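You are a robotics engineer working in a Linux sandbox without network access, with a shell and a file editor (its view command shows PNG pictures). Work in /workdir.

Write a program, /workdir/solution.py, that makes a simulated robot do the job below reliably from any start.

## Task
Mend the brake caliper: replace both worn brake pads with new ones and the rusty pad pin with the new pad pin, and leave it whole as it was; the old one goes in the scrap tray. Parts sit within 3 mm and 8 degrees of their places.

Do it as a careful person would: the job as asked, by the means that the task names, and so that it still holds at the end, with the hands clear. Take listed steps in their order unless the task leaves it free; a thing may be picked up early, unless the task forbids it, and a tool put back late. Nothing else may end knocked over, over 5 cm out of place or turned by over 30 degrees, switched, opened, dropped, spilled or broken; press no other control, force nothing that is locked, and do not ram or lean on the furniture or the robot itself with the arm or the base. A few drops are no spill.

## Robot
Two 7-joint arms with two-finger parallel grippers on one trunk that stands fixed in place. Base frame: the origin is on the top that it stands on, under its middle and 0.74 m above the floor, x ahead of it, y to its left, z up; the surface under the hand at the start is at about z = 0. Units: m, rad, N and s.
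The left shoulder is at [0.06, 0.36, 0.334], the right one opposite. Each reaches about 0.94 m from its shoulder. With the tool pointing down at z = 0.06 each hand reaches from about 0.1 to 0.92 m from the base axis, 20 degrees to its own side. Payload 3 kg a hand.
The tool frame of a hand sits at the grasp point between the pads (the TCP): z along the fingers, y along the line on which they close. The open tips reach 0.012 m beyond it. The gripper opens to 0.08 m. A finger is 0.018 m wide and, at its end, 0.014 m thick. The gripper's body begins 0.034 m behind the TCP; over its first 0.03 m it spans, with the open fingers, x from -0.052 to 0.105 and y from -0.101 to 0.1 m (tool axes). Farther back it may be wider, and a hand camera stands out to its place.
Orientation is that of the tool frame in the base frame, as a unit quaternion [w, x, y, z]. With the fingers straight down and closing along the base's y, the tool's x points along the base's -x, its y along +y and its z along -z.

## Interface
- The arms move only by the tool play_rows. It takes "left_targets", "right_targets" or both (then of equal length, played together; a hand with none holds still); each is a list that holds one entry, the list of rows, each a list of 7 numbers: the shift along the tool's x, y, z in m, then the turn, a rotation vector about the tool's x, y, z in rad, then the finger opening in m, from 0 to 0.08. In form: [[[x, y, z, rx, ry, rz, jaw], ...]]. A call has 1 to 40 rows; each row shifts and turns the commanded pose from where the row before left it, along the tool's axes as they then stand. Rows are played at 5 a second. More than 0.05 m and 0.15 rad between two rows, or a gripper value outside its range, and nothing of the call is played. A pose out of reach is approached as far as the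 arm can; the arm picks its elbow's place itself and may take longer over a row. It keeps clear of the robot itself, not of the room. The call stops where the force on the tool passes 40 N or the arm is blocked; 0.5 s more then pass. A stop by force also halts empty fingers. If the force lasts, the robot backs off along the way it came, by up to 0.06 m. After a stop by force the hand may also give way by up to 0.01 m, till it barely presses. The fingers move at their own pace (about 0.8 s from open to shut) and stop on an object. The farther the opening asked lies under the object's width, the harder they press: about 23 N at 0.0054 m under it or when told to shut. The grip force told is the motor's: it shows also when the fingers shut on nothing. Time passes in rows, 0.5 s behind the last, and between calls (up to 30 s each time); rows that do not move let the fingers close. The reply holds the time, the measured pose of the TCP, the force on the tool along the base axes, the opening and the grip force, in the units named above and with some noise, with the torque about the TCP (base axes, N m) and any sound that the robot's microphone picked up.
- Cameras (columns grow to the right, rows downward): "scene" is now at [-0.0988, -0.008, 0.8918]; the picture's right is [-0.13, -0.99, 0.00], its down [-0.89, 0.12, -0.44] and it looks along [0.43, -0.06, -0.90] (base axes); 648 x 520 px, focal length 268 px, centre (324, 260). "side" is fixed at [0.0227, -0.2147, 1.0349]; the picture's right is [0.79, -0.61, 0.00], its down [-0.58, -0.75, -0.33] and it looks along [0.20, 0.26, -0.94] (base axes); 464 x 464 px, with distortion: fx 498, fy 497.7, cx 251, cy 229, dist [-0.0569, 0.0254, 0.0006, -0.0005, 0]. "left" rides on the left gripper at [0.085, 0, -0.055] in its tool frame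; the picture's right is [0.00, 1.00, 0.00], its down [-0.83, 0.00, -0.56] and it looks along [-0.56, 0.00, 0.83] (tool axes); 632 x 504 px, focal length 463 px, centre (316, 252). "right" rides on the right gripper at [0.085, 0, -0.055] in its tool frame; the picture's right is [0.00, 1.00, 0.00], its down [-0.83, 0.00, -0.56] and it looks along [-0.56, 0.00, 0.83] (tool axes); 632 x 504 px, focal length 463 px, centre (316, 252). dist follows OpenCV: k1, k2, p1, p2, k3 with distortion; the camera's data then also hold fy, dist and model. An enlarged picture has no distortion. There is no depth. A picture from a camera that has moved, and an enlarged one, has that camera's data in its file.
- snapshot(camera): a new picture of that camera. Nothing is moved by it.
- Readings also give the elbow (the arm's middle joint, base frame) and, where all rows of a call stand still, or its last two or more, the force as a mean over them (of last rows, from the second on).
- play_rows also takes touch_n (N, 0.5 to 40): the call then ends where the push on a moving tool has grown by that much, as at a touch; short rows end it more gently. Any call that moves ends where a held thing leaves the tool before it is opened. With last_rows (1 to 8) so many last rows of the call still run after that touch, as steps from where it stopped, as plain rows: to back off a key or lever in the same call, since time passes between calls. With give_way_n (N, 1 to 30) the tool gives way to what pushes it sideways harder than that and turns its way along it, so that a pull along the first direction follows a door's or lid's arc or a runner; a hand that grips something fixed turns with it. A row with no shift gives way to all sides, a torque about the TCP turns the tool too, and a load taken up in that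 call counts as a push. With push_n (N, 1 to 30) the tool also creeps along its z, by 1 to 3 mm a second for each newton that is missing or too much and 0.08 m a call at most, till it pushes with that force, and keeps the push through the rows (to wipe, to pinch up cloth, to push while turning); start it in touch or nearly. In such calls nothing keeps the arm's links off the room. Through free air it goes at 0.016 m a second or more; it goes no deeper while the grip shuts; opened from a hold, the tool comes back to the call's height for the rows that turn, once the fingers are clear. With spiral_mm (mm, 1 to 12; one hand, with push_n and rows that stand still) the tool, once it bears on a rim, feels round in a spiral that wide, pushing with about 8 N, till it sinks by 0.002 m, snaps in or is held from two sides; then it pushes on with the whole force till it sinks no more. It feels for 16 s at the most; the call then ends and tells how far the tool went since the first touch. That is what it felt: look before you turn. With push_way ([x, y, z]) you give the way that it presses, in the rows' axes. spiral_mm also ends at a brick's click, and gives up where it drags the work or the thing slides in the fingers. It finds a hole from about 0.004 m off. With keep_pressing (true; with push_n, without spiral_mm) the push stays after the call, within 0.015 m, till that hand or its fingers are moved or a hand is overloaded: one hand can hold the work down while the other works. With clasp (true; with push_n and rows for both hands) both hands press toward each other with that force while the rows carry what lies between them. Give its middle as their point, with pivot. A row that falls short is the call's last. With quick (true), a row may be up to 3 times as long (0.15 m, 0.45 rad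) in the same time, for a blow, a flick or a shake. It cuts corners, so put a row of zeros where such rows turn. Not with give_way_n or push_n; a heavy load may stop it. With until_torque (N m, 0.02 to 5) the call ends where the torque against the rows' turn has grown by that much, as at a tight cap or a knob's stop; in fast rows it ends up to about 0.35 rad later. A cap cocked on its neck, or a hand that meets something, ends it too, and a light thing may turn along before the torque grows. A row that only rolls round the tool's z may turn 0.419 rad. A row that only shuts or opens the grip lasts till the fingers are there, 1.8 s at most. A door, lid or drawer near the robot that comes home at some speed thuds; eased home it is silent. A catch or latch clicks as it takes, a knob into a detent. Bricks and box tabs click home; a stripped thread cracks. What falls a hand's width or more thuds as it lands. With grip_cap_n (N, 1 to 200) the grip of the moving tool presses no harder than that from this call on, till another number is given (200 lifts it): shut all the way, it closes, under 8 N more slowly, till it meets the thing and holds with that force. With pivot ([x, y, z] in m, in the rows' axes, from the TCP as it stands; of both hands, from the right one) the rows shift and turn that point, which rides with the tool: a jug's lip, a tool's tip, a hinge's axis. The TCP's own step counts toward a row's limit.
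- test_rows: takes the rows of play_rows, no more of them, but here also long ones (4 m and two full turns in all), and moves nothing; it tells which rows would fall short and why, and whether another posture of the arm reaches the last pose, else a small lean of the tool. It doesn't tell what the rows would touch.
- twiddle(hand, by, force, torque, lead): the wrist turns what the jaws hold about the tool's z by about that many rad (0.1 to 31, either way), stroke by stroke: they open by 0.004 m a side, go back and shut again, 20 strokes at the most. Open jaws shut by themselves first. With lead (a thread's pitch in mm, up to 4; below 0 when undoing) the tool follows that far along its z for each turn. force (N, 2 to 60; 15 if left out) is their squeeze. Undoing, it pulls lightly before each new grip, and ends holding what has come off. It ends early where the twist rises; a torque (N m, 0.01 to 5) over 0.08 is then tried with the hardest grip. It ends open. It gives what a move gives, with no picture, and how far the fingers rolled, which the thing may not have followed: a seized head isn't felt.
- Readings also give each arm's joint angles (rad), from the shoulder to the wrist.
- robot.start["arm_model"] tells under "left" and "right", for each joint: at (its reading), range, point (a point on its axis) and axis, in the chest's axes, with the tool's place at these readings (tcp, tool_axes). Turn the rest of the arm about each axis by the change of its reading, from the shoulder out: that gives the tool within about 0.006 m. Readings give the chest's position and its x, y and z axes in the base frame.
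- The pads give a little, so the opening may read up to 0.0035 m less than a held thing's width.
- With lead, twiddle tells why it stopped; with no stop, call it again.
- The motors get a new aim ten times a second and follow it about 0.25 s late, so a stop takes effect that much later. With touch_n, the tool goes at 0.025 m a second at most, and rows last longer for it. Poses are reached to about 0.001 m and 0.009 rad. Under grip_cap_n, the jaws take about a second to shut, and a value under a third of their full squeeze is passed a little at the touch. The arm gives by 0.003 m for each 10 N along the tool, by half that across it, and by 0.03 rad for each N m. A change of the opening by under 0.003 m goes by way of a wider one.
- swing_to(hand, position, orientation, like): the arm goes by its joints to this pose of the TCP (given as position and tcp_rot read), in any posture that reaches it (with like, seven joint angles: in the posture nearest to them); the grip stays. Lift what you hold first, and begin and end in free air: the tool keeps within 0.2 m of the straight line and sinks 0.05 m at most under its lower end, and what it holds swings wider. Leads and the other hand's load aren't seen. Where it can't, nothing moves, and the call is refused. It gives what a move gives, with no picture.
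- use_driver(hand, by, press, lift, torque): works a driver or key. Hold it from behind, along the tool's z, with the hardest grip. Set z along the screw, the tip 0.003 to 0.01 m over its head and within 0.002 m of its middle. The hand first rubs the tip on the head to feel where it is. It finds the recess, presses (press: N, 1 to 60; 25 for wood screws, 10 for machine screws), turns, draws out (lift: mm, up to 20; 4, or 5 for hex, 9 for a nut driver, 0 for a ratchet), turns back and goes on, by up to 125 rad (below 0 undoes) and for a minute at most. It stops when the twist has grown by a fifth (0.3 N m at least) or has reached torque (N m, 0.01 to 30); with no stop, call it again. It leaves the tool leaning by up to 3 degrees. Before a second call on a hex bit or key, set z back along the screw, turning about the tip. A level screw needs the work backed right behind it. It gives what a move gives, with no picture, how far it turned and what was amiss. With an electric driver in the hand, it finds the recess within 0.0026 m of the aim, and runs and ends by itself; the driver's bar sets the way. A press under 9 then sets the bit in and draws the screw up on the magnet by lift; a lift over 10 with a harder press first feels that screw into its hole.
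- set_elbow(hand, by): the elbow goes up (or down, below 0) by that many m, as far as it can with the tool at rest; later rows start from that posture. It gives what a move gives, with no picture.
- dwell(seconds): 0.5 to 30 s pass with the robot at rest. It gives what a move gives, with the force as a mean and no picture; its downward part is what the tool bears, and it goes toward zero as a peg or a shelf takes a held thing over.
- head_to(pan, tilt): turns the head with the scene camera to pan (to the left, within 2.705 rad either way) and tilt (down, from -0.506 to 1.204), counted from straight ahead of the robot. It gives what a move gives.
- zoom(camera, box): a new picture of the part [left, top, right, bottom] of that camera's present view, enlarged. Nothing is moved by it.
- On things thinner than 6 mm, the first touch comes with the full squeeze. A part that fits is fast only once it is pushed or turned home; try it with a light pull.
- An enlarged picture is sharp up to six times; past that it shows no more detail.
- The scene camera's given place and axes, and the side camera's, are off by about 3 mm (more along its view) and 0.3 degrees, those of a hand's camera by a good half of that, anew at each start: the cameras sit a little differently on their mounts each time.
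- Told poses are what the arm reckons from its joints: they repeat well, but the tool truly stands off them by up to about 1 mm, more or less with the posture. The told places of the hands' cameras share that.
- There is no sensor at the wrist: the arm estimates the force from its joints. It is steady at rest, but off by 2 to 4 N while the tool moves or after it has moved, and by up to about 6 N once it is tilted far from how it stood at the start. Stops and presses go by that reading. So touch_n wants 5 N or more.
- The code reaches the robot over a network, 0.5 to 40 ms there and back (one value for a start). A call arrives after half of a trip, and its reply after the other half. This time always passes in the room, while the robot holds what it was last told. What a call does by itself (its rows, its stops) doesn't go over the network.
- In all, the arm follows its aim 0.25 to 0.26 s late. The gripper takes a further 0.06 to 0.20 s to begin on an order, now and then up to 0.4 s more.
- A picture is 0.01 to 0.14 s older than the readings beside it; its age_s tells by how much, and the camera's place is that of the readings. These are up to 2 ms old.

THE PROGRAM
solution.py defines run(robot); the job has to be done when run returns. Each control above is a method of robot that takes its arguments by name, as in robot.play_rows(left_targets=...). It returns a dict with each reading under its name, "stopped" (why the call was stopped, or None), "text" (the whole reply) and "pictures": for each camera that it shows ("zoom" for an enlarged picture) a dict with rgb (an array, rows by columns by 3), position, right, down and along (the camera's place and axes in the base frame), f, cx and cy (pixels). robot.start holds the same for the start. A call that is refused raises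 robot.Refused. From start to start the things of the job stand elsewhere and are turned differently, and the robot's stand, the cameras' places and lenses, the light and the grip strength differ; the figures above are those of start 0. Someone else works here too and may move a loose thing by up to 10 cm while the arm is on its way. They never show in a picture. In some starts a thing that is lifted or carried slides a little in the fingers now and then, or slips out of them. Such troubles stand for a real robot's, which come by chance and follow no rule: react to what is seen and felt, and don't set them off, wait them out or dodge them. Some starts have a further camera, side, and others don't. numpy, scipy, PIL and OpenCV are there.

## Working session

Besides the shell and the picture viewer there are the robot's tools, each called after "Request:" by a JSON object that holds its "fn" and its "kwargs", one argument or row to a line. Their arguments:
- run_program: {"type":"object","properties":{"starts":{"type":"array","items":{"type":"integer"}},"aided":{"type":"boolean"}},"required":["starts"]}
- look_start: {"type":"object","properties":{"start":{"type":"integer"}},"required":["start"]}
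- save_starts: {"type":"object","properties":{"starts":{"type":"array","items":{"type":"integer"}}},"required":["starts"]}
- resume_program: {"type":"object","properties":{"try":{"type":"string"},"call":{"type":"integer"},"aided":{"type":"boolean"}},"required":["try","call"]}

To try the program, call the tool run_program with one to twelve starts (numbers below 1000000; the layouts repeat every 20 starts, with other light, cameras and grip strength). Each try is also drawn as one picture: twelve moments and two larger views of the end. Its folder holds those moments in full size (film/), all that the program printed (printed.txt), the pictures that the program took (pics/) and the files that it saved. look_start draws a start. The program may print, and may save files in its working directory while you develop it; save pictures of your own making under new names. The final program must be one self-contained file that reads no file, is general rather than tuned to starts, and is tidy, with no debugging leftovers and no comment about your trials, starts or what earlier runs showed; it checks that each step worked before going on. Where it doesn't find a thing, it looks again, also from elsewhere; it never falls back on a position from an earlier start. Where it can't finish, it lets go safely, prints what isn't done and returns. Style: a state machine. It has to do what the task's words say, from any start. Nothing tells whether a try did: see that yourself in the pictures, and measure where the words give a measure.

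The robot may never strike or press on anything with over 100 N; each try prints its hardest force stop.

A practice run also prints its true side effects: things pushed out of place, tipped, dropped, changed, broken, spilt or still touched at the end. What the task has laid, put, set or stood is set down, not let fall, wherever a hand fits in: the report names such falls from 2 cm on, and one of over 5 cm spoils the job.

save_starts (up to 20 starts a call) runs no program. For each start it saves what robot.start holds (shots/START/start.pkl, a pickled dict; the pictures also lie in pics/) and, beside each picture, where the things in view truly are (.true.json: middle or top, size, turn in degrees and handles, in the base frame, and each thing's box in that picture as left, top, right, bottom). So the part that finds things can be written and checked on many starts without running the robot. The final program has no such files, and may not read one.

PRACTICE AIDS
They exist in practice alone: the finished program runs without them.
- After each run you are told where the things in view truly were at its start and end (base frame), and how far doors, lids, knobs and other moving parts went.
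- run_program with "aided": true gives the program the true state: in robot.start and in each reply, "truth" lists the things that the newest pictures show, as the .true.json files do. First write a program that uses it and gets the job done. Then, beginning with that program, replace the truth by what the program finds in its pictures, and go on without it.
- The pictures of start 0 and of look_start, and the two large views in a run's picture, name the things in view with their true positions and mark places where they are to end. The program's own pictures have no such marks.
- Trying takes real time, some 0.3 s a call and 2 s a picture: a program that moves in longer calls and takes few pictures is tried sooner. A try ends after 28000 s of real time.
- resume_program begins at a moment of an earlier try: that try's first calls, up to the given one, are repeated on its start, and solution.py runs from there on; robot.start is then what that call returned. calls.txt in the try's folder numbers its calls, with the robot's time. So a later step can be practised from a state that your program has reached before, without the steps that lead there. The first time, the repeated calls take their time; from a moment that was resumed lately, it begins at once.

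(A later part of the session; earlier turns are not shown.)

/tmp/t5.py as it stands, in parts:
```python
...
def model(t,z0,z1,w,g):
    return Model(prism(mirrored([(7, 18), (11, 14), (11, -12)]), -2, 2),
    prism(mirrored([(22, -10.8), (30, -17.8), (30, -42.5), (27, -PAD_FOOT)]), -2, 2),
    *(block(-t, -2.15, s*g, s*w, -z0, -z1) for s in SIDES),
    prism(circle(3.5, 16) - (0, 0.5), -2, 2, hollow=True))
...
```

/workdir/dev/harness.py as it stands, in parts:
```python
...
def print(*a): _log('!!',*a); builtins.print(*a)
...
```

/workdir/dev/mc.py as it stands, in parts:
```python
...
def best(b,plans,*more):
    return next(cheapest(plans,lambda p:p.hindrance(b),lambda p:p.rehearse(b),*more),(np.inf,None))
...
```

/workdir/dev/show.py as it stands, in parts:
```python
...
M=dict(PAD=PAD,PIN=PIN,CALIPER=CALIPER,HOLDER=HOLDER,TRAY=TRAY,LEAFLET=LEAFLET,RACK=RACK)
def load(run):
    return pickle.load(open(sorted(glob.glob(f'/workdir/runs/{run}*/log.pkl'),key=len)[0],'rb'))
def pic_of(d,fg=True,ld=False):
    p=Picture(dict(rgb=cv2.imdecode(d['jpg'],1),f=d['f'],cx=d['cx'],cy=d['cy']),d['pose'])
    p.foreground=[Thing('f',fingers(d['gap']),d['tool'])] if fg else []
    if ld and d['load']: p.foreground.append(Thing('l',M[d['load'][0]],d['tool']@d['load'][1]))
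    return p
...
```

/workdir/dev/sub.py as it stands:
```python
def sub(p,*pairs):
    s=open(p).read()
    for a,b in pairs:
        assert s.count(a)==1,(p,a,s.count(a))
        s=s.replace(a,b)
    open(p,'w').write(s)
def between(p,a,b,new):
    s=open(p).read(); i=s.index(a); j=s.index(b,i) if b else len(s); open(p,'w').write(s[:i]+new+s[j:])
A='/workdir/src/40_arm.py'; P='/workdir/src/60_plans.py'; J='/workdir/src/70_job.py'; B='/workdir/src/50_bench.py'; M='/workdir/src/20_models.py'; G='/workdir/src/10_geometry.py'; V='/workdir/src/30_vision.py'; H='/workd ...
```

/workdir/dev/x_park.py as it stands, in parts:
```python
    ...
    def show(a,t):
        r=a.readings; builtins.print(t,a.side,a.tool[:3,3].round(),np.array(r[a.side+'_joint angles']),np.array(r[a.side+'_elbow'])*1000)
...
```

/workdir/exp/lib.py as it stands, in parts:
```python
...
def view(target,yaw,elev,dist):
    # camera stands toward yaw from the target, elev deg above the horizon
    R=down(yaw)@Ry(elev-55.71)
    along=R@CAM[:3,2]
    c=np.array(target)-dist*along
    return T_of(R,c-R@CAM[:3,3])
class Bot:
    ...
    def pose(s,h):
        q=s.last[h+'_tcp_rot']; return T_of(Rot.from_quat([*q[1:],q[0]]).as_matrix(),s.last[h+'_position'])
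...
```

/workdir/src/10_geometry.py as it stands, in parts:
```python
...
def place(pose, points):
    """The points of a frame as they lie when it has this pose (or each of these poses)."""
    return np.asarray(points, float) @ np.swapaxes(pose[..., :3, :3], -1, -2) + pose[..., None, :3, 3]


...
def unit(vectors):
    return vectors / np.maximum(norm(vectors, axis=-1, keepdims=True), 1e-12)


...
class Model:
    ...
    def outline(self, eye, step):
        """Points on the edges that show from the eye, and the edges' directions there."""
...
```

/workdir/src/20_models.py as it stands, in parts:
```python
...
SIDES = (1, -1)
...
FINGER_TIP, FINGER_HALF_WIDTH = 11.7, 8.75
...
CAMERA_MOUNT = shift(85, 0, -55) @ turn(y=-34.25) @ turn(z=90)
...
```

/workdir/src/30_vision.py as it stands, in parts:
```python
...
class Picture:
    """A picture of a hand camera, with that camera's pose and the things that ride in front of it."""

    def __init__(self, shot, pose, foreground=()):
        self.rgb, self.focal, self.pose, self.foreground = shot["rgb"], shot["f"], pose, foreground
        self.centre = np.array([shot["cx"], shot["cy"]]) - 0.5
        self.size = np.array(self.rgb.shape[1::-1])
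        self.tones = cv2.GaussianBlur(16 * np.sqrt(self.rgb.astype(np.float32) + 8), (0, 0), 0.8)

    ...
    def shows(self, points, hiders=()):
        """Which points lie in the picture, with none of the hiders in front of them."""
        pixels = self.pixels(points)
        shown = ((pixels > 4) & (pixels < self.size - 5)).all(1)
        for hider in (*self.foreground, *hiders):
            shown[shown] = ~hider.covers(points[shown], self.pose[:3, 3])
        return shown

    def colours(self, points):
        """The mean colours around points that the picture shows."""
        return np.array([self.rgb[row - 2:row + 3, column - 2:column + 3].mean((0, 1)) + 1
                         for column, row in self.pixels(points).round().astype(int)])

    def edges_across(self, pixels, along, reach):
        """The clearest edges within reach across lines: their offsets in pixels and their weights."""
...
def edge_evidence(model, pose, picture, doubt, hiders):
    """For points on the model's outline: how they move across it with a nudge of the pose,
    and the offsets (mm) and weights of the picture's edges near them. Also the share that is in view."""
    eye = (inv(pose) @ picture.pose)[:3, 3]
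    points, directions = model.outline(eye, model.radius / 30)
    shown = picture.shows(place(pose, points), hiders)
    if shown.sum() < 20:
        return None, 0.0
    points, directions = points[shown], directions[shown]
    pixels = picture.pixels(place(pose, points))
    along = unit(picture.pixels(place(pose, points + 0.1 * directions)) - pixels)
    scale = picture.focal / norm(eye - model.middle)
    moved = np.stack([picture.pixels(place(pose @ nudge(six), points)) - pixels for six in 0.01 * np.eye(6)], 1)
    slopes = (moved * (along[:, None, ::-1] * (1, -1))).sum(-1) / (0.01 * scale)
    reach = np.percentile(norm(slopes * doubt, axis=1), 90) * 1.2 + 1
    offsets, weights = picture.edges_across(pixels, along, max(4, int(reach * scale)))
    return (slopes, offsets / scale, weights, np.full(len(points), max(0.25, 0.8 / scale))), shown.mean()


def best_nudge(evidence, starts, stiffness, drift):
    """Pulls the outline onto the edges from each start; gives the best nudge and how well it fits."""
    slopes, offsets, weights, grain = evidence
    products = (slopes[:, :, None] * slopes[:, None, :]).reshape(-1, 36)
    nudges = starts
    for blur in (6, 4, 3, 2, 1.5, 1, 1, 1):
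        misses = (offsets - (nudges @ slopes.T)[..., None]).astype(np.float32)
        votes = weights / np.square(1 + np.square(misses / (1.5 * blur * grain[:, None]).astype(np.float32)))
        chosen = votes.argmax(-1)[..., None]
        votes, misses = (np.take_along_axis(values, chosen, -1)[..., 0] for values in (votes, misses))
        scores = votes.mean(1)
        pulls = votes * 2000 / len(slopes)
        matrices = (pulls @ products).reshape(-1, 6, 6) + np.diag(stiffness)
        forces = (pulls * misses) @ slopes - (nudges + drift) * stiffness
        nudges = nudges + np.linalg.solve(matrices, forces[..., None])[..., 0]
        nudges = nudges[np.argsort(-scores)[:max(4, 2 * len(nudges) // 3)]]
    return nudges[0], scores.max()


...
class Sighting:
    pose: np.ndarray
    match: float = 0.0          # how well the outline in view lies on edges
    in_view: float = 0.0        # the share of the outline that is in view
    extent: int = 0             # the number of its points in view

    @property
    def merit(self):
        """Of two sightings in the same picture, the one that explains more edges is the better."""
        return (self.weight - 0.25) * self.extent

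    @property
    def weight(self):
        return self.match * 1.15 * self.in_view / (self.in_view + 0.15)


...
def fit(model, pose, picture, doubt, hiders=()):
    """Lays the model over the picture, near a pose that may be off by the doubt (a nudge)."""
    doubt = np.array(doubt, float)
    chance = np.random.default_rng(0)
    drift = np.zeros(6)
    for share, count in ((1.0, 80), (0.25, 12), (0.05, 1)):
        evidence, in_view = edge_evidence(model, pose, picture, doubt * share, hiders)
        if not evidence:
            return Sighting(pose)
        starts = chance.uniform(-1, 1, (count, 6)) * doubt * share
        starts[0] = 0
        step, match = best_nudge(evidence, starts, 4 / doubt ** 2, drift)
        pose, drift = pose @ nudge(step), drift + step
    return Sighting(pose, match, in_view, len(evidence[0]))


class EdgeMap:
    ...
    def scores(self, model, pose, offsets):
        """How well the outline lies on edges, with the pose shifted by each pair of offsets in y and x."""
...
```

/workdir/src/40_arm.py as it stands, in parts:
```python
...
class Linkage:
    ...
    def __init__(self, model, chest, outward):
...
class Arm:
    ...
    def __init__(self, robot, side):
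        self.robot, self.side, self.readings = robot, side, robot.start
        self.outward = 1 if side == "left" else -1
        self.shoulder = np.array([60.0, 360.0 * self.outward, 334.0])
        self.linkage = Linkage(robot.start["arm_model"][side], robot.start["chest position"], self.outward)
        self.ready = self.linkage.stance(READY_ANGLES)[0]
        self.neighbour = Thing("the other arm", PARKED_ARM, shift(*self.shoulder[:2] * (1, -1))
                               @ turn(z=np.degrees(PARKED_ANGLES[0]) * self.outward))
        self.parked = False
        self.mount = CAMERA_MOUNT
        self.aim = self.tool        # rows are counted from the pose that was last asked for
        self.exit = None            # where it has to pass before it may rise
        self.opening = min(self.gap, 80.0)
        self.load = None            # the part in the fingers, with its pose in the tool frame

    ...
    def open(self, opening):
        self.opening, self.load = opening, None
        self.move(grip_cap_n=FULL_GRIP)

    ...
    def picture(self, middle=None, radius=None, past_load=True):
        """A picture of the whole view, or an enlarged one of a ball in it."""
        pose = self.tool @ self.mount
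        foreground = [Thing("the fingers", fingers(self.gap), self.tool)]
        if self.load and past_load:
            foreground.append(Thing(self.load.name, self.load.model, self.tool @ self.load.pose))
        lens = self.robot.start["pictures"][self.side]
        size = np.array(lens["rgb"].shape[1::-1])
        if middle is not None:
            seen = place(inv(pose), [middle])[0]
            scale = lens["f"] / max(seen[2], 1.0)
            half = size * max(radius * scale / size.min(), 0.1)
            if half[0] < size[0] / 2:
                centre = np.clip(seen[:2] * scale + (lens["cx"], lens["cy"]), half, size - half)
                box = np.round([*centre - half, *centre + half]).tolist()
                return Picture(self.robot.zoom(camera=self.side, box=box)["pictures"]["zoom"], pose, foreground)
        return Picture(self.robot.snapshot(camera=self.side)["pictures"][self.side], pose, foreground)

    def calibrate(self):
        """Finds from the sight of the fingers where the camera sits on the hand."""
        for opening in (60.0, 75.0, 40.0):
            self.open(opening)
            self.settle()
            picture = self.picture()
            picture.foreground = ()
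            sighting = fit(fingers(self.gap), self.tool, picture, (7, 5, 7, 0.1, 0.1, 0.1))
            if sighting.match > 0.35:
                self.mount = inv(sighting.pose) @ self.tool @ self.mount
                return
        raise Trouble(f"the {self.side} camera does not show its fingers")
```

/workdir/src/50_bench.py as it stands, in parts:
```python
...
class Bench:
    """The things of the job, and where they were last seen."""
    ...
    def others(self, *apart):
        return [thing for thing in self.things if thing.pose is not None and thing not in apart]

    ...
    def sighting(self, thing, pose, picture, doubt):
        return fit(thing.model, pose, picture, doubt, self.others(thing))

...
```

```bash
cd /workdir/dev && cp -r ../src ../tmp/src_036 && python3 - <<'E'
from sub import *
sub(V,('''    def __init__(self, shot, pose, foreground=()):
        self.rgb, self.focal, self.pose, self.foreground = shot["rgb"], shot["f"], pose, foreground
''','''    def __init__(self, shot, pose, foreground=(), white=1.0):
        self.rgb, self.focal, self.pose, self.foreground, self.white = shot["rgb"], shot["f"], pose, foreground, white
'''),
('''        """The mean colours around points that the picture shows."""
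        return np.array([self.rgb[row - 2:row + 3, column - 2:column + 3].mean((0, 1)) + 1
''','''        """The mean colours around points that the picture shows, without the camera's colour cast."""
        return np.array([(self.rgb[row - 2:row + 3, column - 2:column + 3].mean((0, 1)) + 1) / self.white
'''),
('''    """For points on the model's outline: how they move across it with a nudge of the pose,
    and the offsets (mm) and weights of the picture's edges near them. Also the share that is in view."""''',
'''    """For points on the model's outline: how they move across it with a nudge of the pose, and the offsets (mm)
    and weights of the picture's edges near them. Also the outline's directions, and its share that is in view."""'''),
("        return None, 0.0\n","        return None, None, 0.0\n"),
("max(0.25, 0.8 / scale))), shown.mean()","max(0.25, 0.8 / scale))), along, shown.mean()"),
("gives the best nudge and how well it fits.","gives the best nudge and how well each point fits."),
("    return nudges[0], scores.max()","    return nudges[0], votes[scores.argmax()]"),
("        evidence, in_view = edge_evidence","        evidence, along, in_view = edge_evidence"),
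("        step, match = best_nudge","        step, votes = best_nudge"),
('''    return Sighting(pose, match, in_view, len(evidence[0]))
''','''    crosswise = np.square(along @ np.linalg.eigh(along.T @ along)[1][:, 0]) + 1e-6
    return Sighting(pose, votes.mean(), np.average(votes, weights=crosswise), in_view, len(votes))
'''),
('''    in_view: float = 0.0        # the share''','''    cross_match: float = 0.0    # the same for what runs across its main direction
    in_view: float = 0.0        # the share'''))
sub(A,("        self.mount = CAMERA_MOUNT\n","        self.mount, self.white = CAMERA_MOUNT, 1.0\n"),
('''                return Picture(self.robot.zoom(camera=self.side, box=box)["pictures"]["zoom"], pose, foreground)
        return Picture(self.robot.snapshot(camera=self.side)["pictures"][self.side], pose, foreground)
''','''                shot = self.robot.zoom(camera=self.side, box=box)["pictures"]["zoom"]
                return Picture(shot, pose, foreground, self.white)
        return Picture(self.robot.snapshot(camera=self.side)["pictures"][self.side], pose, foreground, self.white)
'''),
("where the camera sits on the hand.","where the camera sits on the hand, and how it shows white."),
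('''                self.mount = inv(sighting.pose) @ self.tool @ self.mount
''','''                self.mount = inv(sighting.pose) @ self.tool @ self.mount
                shells = [(FINGER_HALF_WIDTH, s * (self.gap / 2 + 12.3), z) for s in SIDES for z in (-2, 2, 5)]
                self.white = self.white * np.median(picture.colours(place(sighting.pose, shells)), axis=0)
'''))
E
cd .. && cat > dev/cross.py <<'E'
exec(open('/workdir/dev/show.py').read().split("if __name__")[0])
def things(d):
    t=d['truth'] or []; return t if isinstance(t,list) else t.get('things',[])
rows=[]
for run in sorted(glob.glob('/workdir/runs/03[0-6]_*/log.pkl')):
    P,F=pickle.load(open(run,'rb')); best={}
    for f in F:
        if f[0] in('PAD','PIN') and f[6]>0.40 and f[5]>0.35 and f[6]>best.get(f[1][0],[0]*7)[6]: best[f[1][0]]=f
    for i,f in best.items():
        d=P[i]; m=M[f[0]]; mid=place(f[3],[m.middle])[0]
        if d['load'] or d['f']/norm(d['pose'][:3,3]-mid)<3.5: continue
        ds=[norm(np.cross(1000*np.array(t['centre'])-mid,unit(d['pose'][:3,3]-mid))) for t in things(d) if ('pin' if f[0]=='PIN' else 'brake pad') in t['name']]
        p=pic_of(d); b=Bench()
        for t,q in zip(b.things,d['bench']): t.pose=q
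        hid=[t for t in b.others() if t not in b.parts or norm(t.middle-mid)>10]
        s=fit(m,f[3],p,(1,1,1,2,2,2),hid)
        rows.append((run.split('/')[-2],i,d['tag'],f[0],min(ds,default=99),s.weight,s.match,s.cross_match,s.in_view))
    del P,F
pickle.dump(rows,open('/workdir/dev/cross.pkl','wb'))
for n in('PAD','PIN'):
    for lab,c in(('true',lambda d:d<3),('false',lambda d:d>12)):
        rs=[r for r in rows if r[3]==n and c(r[4])]; a=np.array([r[5:] for r in rs])
        print(n,lab,len(rs),'w',np.percentile(a[:,0],[0,2,10,50,90,98,100]),'cross',np.percentile(a[:,2],[0,2,10,50,90,98,100]))
        rs.sort(key=lambda r:r[7]*(1 if lab=='true' else -1))
        for r in rs[:6]: print('    ',r[:3],np.array(r[4:]))
E
python3 dev/cross.py
```

```text
PAD true 455 w [0.31 0.44 0.51 0.64 0.75 0.81 0.83] cross [0.18 0.23 0.37 0.63 0.76 0.82 0.88]
     ('030_start12', 61, 'fit_pad') [0.35 0.46 0.46 0.18 1.  ]
     ('031_start18', 44, 'fit_pad') [0.56 0.45 0.45 0.19 0.94]
     ('035_start18', 44, 'fit_pad') [1.09 0.46 0.46 0.19 1.  ]
     ('036_start11', 121, 'fit_pad') [0.53 0.51 0.51 0.21 1.  ]
     ('036_start6', 48, 'search') [1.87 0.66 0.66 0.21 1.  ]
     ('030_start13', 44, 'fit_pad') [0.59 0.49 0.49 0.22 1.  ]
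PAD false 959 w [0.   0.29 0.38 0.48 0.58 0.63 0.73] cross [0.   0.   0.01 0.07 0.4  0.54 0.84]
     ('036_start9', 99, 'search') [20.68  0.73  0.84  0.84  0.46]
     ('036_start1', 295, 'search') [120.12   0.5    0.51   0.71   0.9 ]
     ('036_start1', 437, 'search') [132.13   0.54   0.64   0.7    0.41]
     ('036_start1', 887, 'search') [128.56   0.44   0.46   0.66   0.73]
     ('036_start1', 595, 'search') [119.29   0.46   0.46   0.65   0.96]
     ('036_start9', 752, 'search') [63.73  0.48  0.48  0.61  0.94]
PIN true 168 w [0.41 0.43 0.46 0.67 0.74 0.77 0.79] cross [0.32 0.4  0.51 0.62 0.75 0.78 0.8 ]
     ('036_start11', 28, 'search') [0.54 0.53 0.53 0.32 1.  ]
     ('036_start7', 106, 'search') [1.97 0.52 0.52 0.35 1.  ]
     ('036_start7', 165, 'search') [1.17 0.45 0.45 0.39 1.  ]
     ('030_start12', 124, 'search') [1.13 0.44 0.44 0.4  1.  ]
     ('036_start11', 20, 'search') [0.9  0.55 0.55 0.42 1.  ]
     ('030_start12', 148, 'search') [1.46 0.59 0.59 0.42 1.  ]
PIN false 53 w [0.31 0.32 0.37 0.43 0.51 0.53 0.54] cross [0.01 0.02 0.05 0.19 0.47 0.6  0.62]
     ('030_start11', 90, 'search') [102.54   0.54   0.6    0.62   0.54]
     ('030_start12', 81, 'search') [165.39   0.52   0.56   0.6    0.62]
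     ('030_start12', 85, 'search') [117.75   0.53   0.57   0.54   0.63]
     ('030_start11', 96, 'search') [103.02   0.46   0.49   0.51   0.65]
     ('036_start7', 110, 'search') [218.36   0.51   0.51   0.48   1.  ]
     ('036_start7', 111, 'search') [205.76   0.44   0.45   0.48   0.9 ]
```

```bash
cd /workdir && cat > dev/multi.sh <<'E'
#!/bin/sh
# multi.sh "RUN pic pic" "RUN pic" ... -> dev/out.png (pairs side by side, stacked)
cd /workdir; i=0
for a in "$@"; do python3 dev/show.py $a; cp dev/out.png tmp/m$i.png; i=$((i+1)); done
python3 - $i <<'P'
import cv2,sys,numpy as np
ims=[cv2.imread(f'tmp/m{k}.png') for k in range(int(sys.argv[1]))]
T=[cv2.resize(im[y:y+504,x:x+632],(380,303),interpolation=cv2.INTER_AREA) for im in ims for y in range(0,im.shape[0],504) for x in range(0,im.shape[1],632) if im[y:y+504,x:x+632].max()>0]
while len(T)%4: T.append(T[0]*0)
cv2.imwrite('dev/out.png',np.vstack([np.hstack(T[k:k+4]) for k in range(0,len(T),4)]))
P
E
chmod +x dev/multi.sh; dev/multi.sh "036_start9 99 752 99r" "036_start1 295 437 887 595" "030_start11 90 96" "030_start12 81 85" "036_start7 110"
```

```text
(no output)
```

View /workdir/dev/out.png

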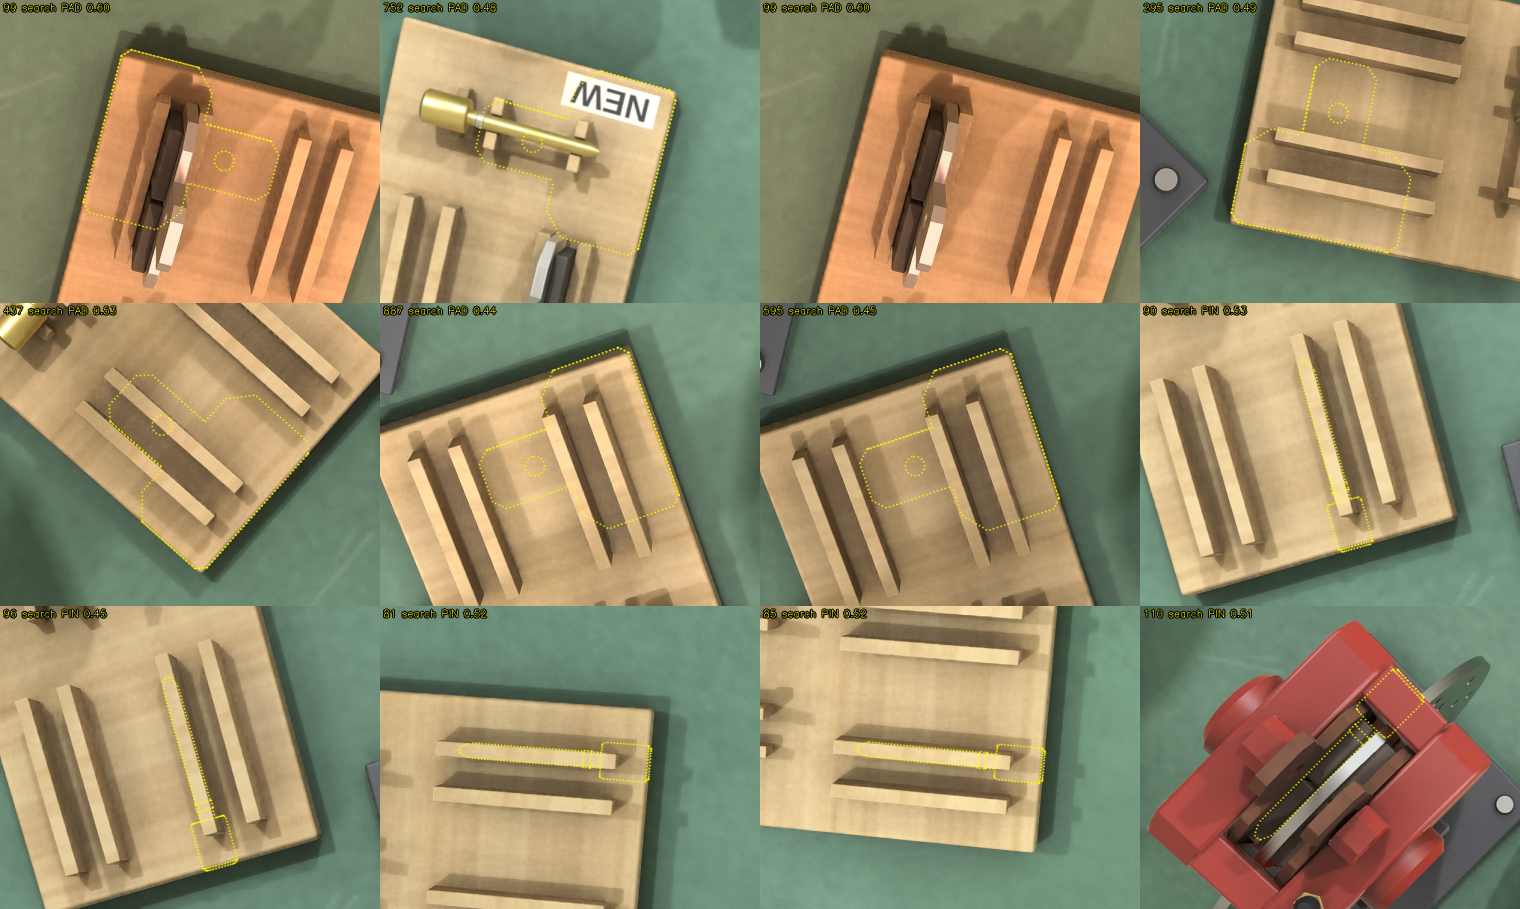

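```bash
cd /workdir/dev && diff <(cat ../tmp/src_036/*.py) <(cat ../src/*.py) | grep -c '^[<>]'; sed -n '/^def edge_evidence/,/^class EdgeMap/p' ../src/30_vision.py
```

```text
39
def edge_evidence(model, pose, picture, doubt, hiders):
    """For points on the model's outline: how they move across it with a nudge of the pose, and the offsets (mm)
    and weights of the picture's edges near them. Also the outline's directions, and its share that is in view."""
    eye = (inv(pose) @ picture.pose)[:3, 3]
    points, directions = model.outline(eye, model.radius / 30)
    shown = picture.shows(place(pose, points), hiders)
    if shown.sum() < 20:
        return None, None, 0.0
    points, directions = points[shown], directions[shown]
    pixels = picture.pixels(place(pose, points))
    along = unit(picture.pixels(place(pose, points + 0.1 * directions)) - pixels)
    scale = picture.focal / norm(eye - model.middle)
    moved = np.stack([picture.pixels(place(pose @ nudge(six), points)) - pixels for six in 0.01 * np.eye(6)], 1)
    slopes = (moved * (along[:, None, ::-1] * (1, -1))).sum(-1) / (0.01 * scale)
    reach = np.percentile(norm(slopes * doubt, axis=1), 90) * 1.2 + 1
    offsets, weights = picture.edges_across(pixels, along, max(4, int(reach * scale)))
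    return (slopes, offsets / scale, weights, np.full(len(points), max(0.25, 0.8 / scale))), along, shown.mean()


def best_nudge(evidence, starts, stiffness, drift):
    """Pulls the outline onto the edges from each start; gives the best nudge and how well each point fits."""
    slopes, offsets, weights, grain = evidence
    products = (slopes[:, :, None] * slopes[:, None, :]).reshape(-1, 36)
    nudges = starts
    for blur in (6, 4, 3, 2, 1.5, 1, 1, 1):
        misses = (offsets - (nudges @ slopes.T)[..., None]).astype(np.float32)
        votes = weights / np.square(1 + np.square(misses / (1.5 * blur * grain[:, None]).astype(np.float32)))
        chosen = votes.argmax(-1)[..., None]
        votes, misses = (np.take_along_axis(values, chosen, -1)[..., 0] for values in (votes, misses))
        scores = votes.mean(1)
        pulls = votes * 2000 / len(slopes)
        matrices = (pulls @ products).reshape(-1, 6, 6) + np.diag(stiffness)
        forces = (pulls * misses) @ slopes - (nudges + drift) * stiffness
        nudges = nudges + np.linalg.solve(matrices, forces[..., None])[..., 0]
        nudges = nudges[np.argsort(-scores)[:max(4, 2 * len(nudges) // 3)]]
    return nudges[0], votes[scores.argmax()]


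@dataclass
class Sighting:
    pose: np.ndarray
    match: float = 0.0          # how well the outline in view lies on edges
    cross_match: float = 0.0    # the same for what runs across its main direction
    in_view: float = 0.0        # the share of the outline that is in view
    extent: int = 0             # the number of its points in view

    @property
    def merit(self):
        """Of two sightings in the same picture, the one that explains more edges is the better."""
        return (self.weight - 0.25) * self.extent

    @property
    def weight(self):
        return self.match * 1.15 * self.in_view / (self.in_view + 0.15)


def best_first(sightings):
    return sorted(sightings, key=lambda sighting: -sighting.merit)


def fit(model, pose, picture, doubt, hiders=()):
    """Lays the model over the picture, near a pose that may be off by the doubt (a nudge)."""
    doubt = np.array(doubt, float)
    chance = np.random.default_rng(0)
    drift = np.zeros(6)
    for share, count in ((1.0, 80), (0.25, 12), (0.05, 1)):
        evidence, along, in_view = edge_evidence(model, pose, picture, doubt * share, hiders)
        if not evidence:
            return Sighting(pose)
        starts = chance.uniform(-1, 1, (count, 6)) * doubt * share
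        starts[0] = 0
        step, votes = best_nudge(evidence, starts, 4 / doubt ** 2, drift)
        pose, drift = pose @ nudge(step), drift + step
    crosswise = np.square(along @ np.linalg.eigh(along.T @ along)[1][:, 0]) + 1e-6
    return Sighting(pose, votes.mean(), np.average(votes, weights=crosswise), in_view, len(votes))


class EdgeMap:
```

```bash
cd /workdir/dev && python3 - <<'E'
from sub import *
old=open('/workdir/tmp/src_036/30_vision.py').read()
seg=old[old.index('def edge_evidence'):old.index('class EdgeMap')]
s=open(V).read(); s=s[:s.index('def edge_evidence')]+seg+s[s.index('class EdgeMap'):]; open(V,'w').write(s)
sub(V,('''    eye = (inv(pose) @ picture.pose)[:3, 3]
    points, directions = model.outline(eye, model.radius / 30)
    shown = picture.shows(place(pose, points), hiders)
    if shown.sum() < 20:
        return None, 0.0
    points, directions = points[shown], directions[shown]
    pixels = picture.pixels(place(pose, points))
    along = unit(picture.pixels(place(pose, points + 0.1 * directions)) - pixels)
    scale = picture.focal / norm(eye - model.middle)
''','''    points, pixels, along, in_view = picture.trace(model, pose, hiders)
    if len(points) < 20:
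        return None, 0.0
    scale = picture.scale(model, pose)
'''),
("max(0.25, 0.8 / scale))), shown.mean()","max(0.25, 0.8 / scale))), in_view"),
('''    def colours(self, points):''','''    def scale(self, model, pose):
        """Pixels to the mm, at the distance of a shape in that pose."""
        return self.focal / norm(place(pose, [model.middle])[0] - self.pose[:3, 3])

    def trace(self, model, pose, hiders=()):
        """What shows of a shape's outline: its points, their pixels and directions, and its share of the whole."""
        points, directions = model.outline((inv(pose) @ self.pose)[:3, 3], model.radius / 30)
        shown = self.shows(place(pose, points), hiders)
        pixels, ahead = (self.pixels(place(pose, each[shown])) for each in (points, points + 0.1 * directions))
        return points[shown], pixels, unit(ahead - pixels), shown.mean()

    def colours(self, points):'''),
('''class EdgeMap:''','''def own_match(model, pose, picture, known):
    """How well a fitted outline lies on edges that no known thing explains, in the worse of its two directions."""
    (_, pixels, along, _), scale = picture.trace(model, pose, known), picture.scale(model, pose)
    offsets, weights = picture.edges_across(pixels, along, 4)
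    votes = (weights * (np.abs(offsets) < max(1.2, 0.4 * scale))).max(1)
    own = np.ones(len(pixels), bool)
    for thing in known:
        _, theirs, runs, _ = picture.trace(thing.model, thing.pose)
        apart = (pixels[:, None] - theirs) / scale
        near = (norm(apart, axis=2) < 4) & (np.abs((apart * runs[:, ::-1] * (1, -1)).sum(2)) < 1.8)
        own &= ~(near & (np.abs(along @ runs.T) > 0.97)).any(1)
    shares = np.square(along @ np.linalg.eigh(along.T @ along)[1])
    return min(votes[own] @ shares[own] / (shares[own].sum(0) + 0.1 * shares.sum(0) + 1))


class EdgeMap:'''))
s=open('cross.py').read()
s=s.replace("s.weight,s.match,s.cross_match,s.in_view))","s.weight,s.match,own_match(m,s.pose,p,hid) if s.in_view>.3 else 0,s.in_view))")
s=s.replace("for r in rs[:6]","for r in rs[:10]")
open('cross.py','w').write(s)
E
cd ..; time python3 dev/cross.py
```

```text
PAD true 455 w [0.31 0.44 0.51 0.64 0.75 0.81 0.83] cross [0.02 0.22 0.34 0.63 0.75 0.84 0.86]
     ('036_start9', 389, 'search') [0.87 0.54 0.55 0.02 0.82]
     ('036_start9', 461, 'search') [2.27 0.42 0.45 0.02 0.7 ]
     ('030_start12', 61, 'fit_pad') [0.35 0.46 0.46 0.17 1.  ]
     ('036_start11', 121, 'fit_pad') [0.53 0.51 0.51 0.18 1.  ]
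     ('030_start11', 44, 'fit_pad') [0.63 0.48 0.48 0.19 1.  ]
     ('036_start6', 48, 'search') [1.87 0.66 0.66 0.2  1.  ]
     ('030_start11', 166, 'inspect') [0.79 0.51 0.53 0.21 0.81]
     ('031_start19', 44, 'fit_pad') [1.01 0.44 0.45 0.22 0.83]
     ('031_start17', 62, 'fit_pad') [0.75 0.54 0.54 0.22 1.  ]
     ('036_start8', 51, 'fit_pad') [0.5  0.46 0.47 0.22 0.8 ]
PAD false 959 w [0.   0.29 0.38 0.48 0.58 0.63 0.73] cross [0.   0.   0.   0.03 0.09 0.35 0.54]
     ('036_start8', 144, 'search') [129.63   0.61   0.67   0.54   0.57]
     ('034_start15', 48, 'search') [36.04  0.47  0.47  0.5   1.  ]
     ('034_start16', 49, 'search') [36.19  0.49  0.49  0.5   1.  ]
     ('032_start15', 48, 'search') [35.82  0.48  0.48  0.5   1.  ]
     ('034_start16', 88, 'search') [36.91  0.44  0.44  0.49  1.  ]
     ('032_start16', 64, 'search') [37.51  0.48  0.48  0.47  1.  ]
     ('032_start16', 66, 'search') [37.56  0.47  0.47  0.47  1.  ]
     ('032_start16', 48, 'search') [35.8   0.46  0.46  0.47  1.  ]
     ('034_start16', 74, 'search') [35.76  0.48  0.48  0.47  1.  ]
     ('034_start16', 50, 'search') [36.48  0.41  0.41  0.47  1.  ]
PIN true 168 w [0.41 0.43 0.46 0.67 0.74 0.77 0.79] cross [0.35 0.38 0.45 0.6  0.69 0.71 0.71]
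     ('036_start11', 28, 'search') [0.54 0.53 0.53 0.35 1.  ]
     ('035_start18', 13, 'take_stock') [0.6  0.45 0.49 0.37 0.61]
     ('031_start18', 13, 'take_stock') [0.48 0.45 0.49 0.38 0.61]
     ('035_start5', 13, 'take_stock') [0.57 0.44 0.48 0.38 0.6 ]
     ('036_start7', 13, 'take_stock') [0.88 0.46 0.5  0.38 0.61]
     ('036_start11', 20, 'search') [0.9  0.55 0.55 0.41 1.  ]
     ('036_start7', 106, 'search') [1.97 0.52 0.52 0.41 1.  ]
     ('036_start8', 13, 'take_stock') [0.93 0.45 0.49 0.41 0.6 ]
     ('030_start12', 124, 'search') [1.13 0.44 0.44 0.41 1.  ]
     ('036_start6', 13, 'take_stock') [1.06 0.42 0.45 0.42 0.61]
PIN false 53 w [0.31 0.32 0.37 0.43 0.51 0.53 0.54] cross [0.   0.   0.01 0.07 0.14 0.18 0.29]
     ('030_start11', 147, 'search') [244.53   0.42   0.44   0.29   0.83]
     ('030_start11', 70, 'search') [96.31  0.46  0.51  0.18  0.53]
     ('036_start7', 173, 'search') [265.21   0.44   0.48   0.16   0.58]
     ('030_start12', 113, 'search') [185.33   0.42   0.46   0.15   0.61]
     ('030_start11', 69, 'search') [108.58   0.45   0.55   0.15   0.37]
     ('030_start12', 93, 'search') [245.76   0.5    0.53   0.14   0.7 ]
     ('030_start12', 96, 'search') [119.62   0.4    0.45   0.13   0.5 ]
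     ('030_start11', 92, 'search') [143.03   0.52   0.52   0.12   1.  ]
     ('036_start7', 174, 'search') [251.62   0.45   0.47   0.12   0.72]
     ('030_start11', 148, 'search') [75.31  0.4   0.4   0.11  1.  ]
real	1m31.666s
user	2m55.347s
sys	0m4.421s
```

```bash
cd /workdir && python3 - <<'E'
import pickle,numpy as np
np.set_printoptions(precision=2,suppress=True,linewidth=200)
R=pickle.load(open('dev/cross.pkl','rb'))
for r in sorted([r for r in R if r[3]=='PAD' and r[4]>3 and r[7]>0.17 and r[0].startswith('036')],key=lambda r:-r[7]): print(r[:3],np.array(r[4:]))
print('true search',np.sort([r[7] for r in R if r[3]=='PAD' and r[4]<3 and r[2]=='search'])[:30])
E
```

```text
('036_start1', 374, 'search') [4.91 0.61 0.74 0.68 0.38]
('036_start1', 282, 'search') [3.85 0.65 0.71 0.68 0.62]
('036_start6', 65, 'search') [3.28 0.67 0.69 0.67 0.85]
('036_start1', 281, 'search') [3.84 0.64 0.69 0.66 0.62]
('036_start6', 55, 'search') [5.91 0.65 0.7  0.65 0.66]
('036_start6', 54, 'search') [5.94 0.64 0.68 0.64 0.67]
('036_start6', 45, 'search') [3.93 0.64 0.65 0.62 0.86]
('036_start9', 740, 'search') [3.17 0.61 0.63 0.61 0.87]
('036_start1', 597, 'search') [4.22 0.6  0.65 0.61 0.64]
('036_start9', 75, 'search') [4.62 0.53 0.53 0.59 1.  ]
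('036_start9', 74, 'search') [4.62 0.56 0.57 0.58 0.94]
('036_start6', 33, 'search') [5.76 0.55 0.57 0.57 0.79]
('036_start1', 927, 'search') [4.59 0.57 0.65 0.56 0.48]
('036_start9', 857, 'search') [4.49 0.6  0.61 0.56 0.85]
('036_start9', 856, 'search') [4.48 0.6  0.61 0.56 0.85]
('036_start8', 144, 'search') [129.63   0.61   0.67   0.54   0.57]
('036_start9', 162, 'search') [4.6  0.56 0.57 0.53 0.86]
('036_start9', 163, 'search') [4.62 0.56 0.57 0.53 0.86]
('036_start9', 1199, 'search') [5.26 0.6  0.6  0.49 1.  ]
('036_start9', 979, 'search') [5.01 0.54 0.54 0.46 1.  ]
('036_start1', 345, 'search') [3.09 0.48 0.48 0.46 1.  ]
('036_start1', 652, 'search') [112.9    0.57   0.57   0.43   1.  ]
('036_start11', 75, 'search') [4.9  0.66 0.72 0.43 0.58]
('036_start9', 736, 'search') [3.59 0.43 0.43 0.43 1.  ]
('036_start9', 1127, 'search') [4.41 0.44 0.45 0.41 0.81]
('036_start1', 878, 'search') [122.98   0.42   0.42   0.39   0.88]
('036_start1', 210, 'search') [124.29   0.42   0.43   0.39   0.88]
('036_start6', 73, 'search') [46.19  0.38  0.44  0.38  0.47]
('036_start1', 587, 'search') [121.96   0.42   0.44   0.37   0.82]
('036_start9', 151, 'search') [17.37  0.49  0.5   0.37  0.87]
('036_start8', 145, 'search') [143.86   0.47   0.5    0.35   0.64]
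('036_start9', 344, 'search') [55.9   0.52  0.52  0.34  1.  ]
('036_start1', 445, 'search') [104.59   0.52   0.57   0.33   0.58]
('036_start1', 443, 'search') [62.94  0.46  0.48  0.33  0.77]
('036_start1', 75, 'search') [4.55 0.71 0.75 0.3  0.66]
('036_start1', 975, 'search') [7.83 0.42 0.42 0.29 0.88]
('036_start1', 1029, 'search') [113.45   0.51   0.57   0.29   0.49]
('036_start1', 333, 'search') [5.7  0.43 0.45 0.28 0.73]
('036_start1', 968, 'search') [67.88  0.43  0.44  0.27  0.86]
('036_start1', 270, 'search') [113.68   0.4    0.41   0.26   0.9 ]
('036_start9', 879, 'search') [212.5    0.31   0.31   0.26   1.  ]
('036_start1', 753, 'search') [98.66  0.45  0.48  0.24  0.69]
('036_start1', 346, 'search') [84.26  0.37  0.4   0.24  0.63]
('036_start1', 441, 'search') [86.72  0.41  0.42  0.24  0.8 ]
('036_start1', 273, 'search') [125.29   0.41   0.45   0.24   0.61]
('036_start1', 429, 'search') [3.25 0.38 0.39 0.24 0.87]
('036_start1', 209, 'search') [114.55   0.29   0.33   0.23   0.52]
('036_start1', 442, 'search') [92.43  0.44  0.46  0.23  0.77]
('036_start1', 142, 'search') [94.38  0.44  0.46  0.23  0.76]
('036_start1', 207, 'search') [121.36   0.36   0.38   0.23   0.71]
('036_start9', 762, 'search') [92.67  0.35  0.37  0.21  0.76]
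('036_start9', 662, 'search') [42.55  0.53  0.53  0.21  1.  ]
('036_start1', 130, 'search') [6.63 0.5  0.52 0.2  0.74]
('036_start1', 756, 'search') [65.32  0.42  0.44  0.2   0.77]
('036_start1', 151, 'search') [105.85   0.29   0.29   0.19   1.  ]
('036_start1', 331, 'search') [5.64 0.42 0.43 0.19 0.91]
('036_start9', 212, 'search') [89.94  0.42  0.46  0.19  0.6 ]
('036_start1', 585, 'search') [118.19   0.45   0.48   0.18   0.66]
('036_start1', 1019, 'search') [129.5    0.47   0.47   0.17   0.97]
('036_start9', 1215, 'search') [43.93  0.43  0.43  0.17  1.  ]
true search [0.02 0.02 0.2  0.3  0.3  0.34 0.35 0.36 0.36 0.42 0.44 0.46 0.46 0.47 0.49 0.5  0.51 0.51 0.53 0.54 0.54 0.54 0.55 0.56 0.56 0.56 0.57 0.57 0.57 0.57]
```

```bash
cd /workdir && dev/multi.sh "036_start1 652 878 445 443" "036_start9 1199 979 389 461" "036_start8 144 145" "036_start9 736 344"
```

```text
(no output)
```

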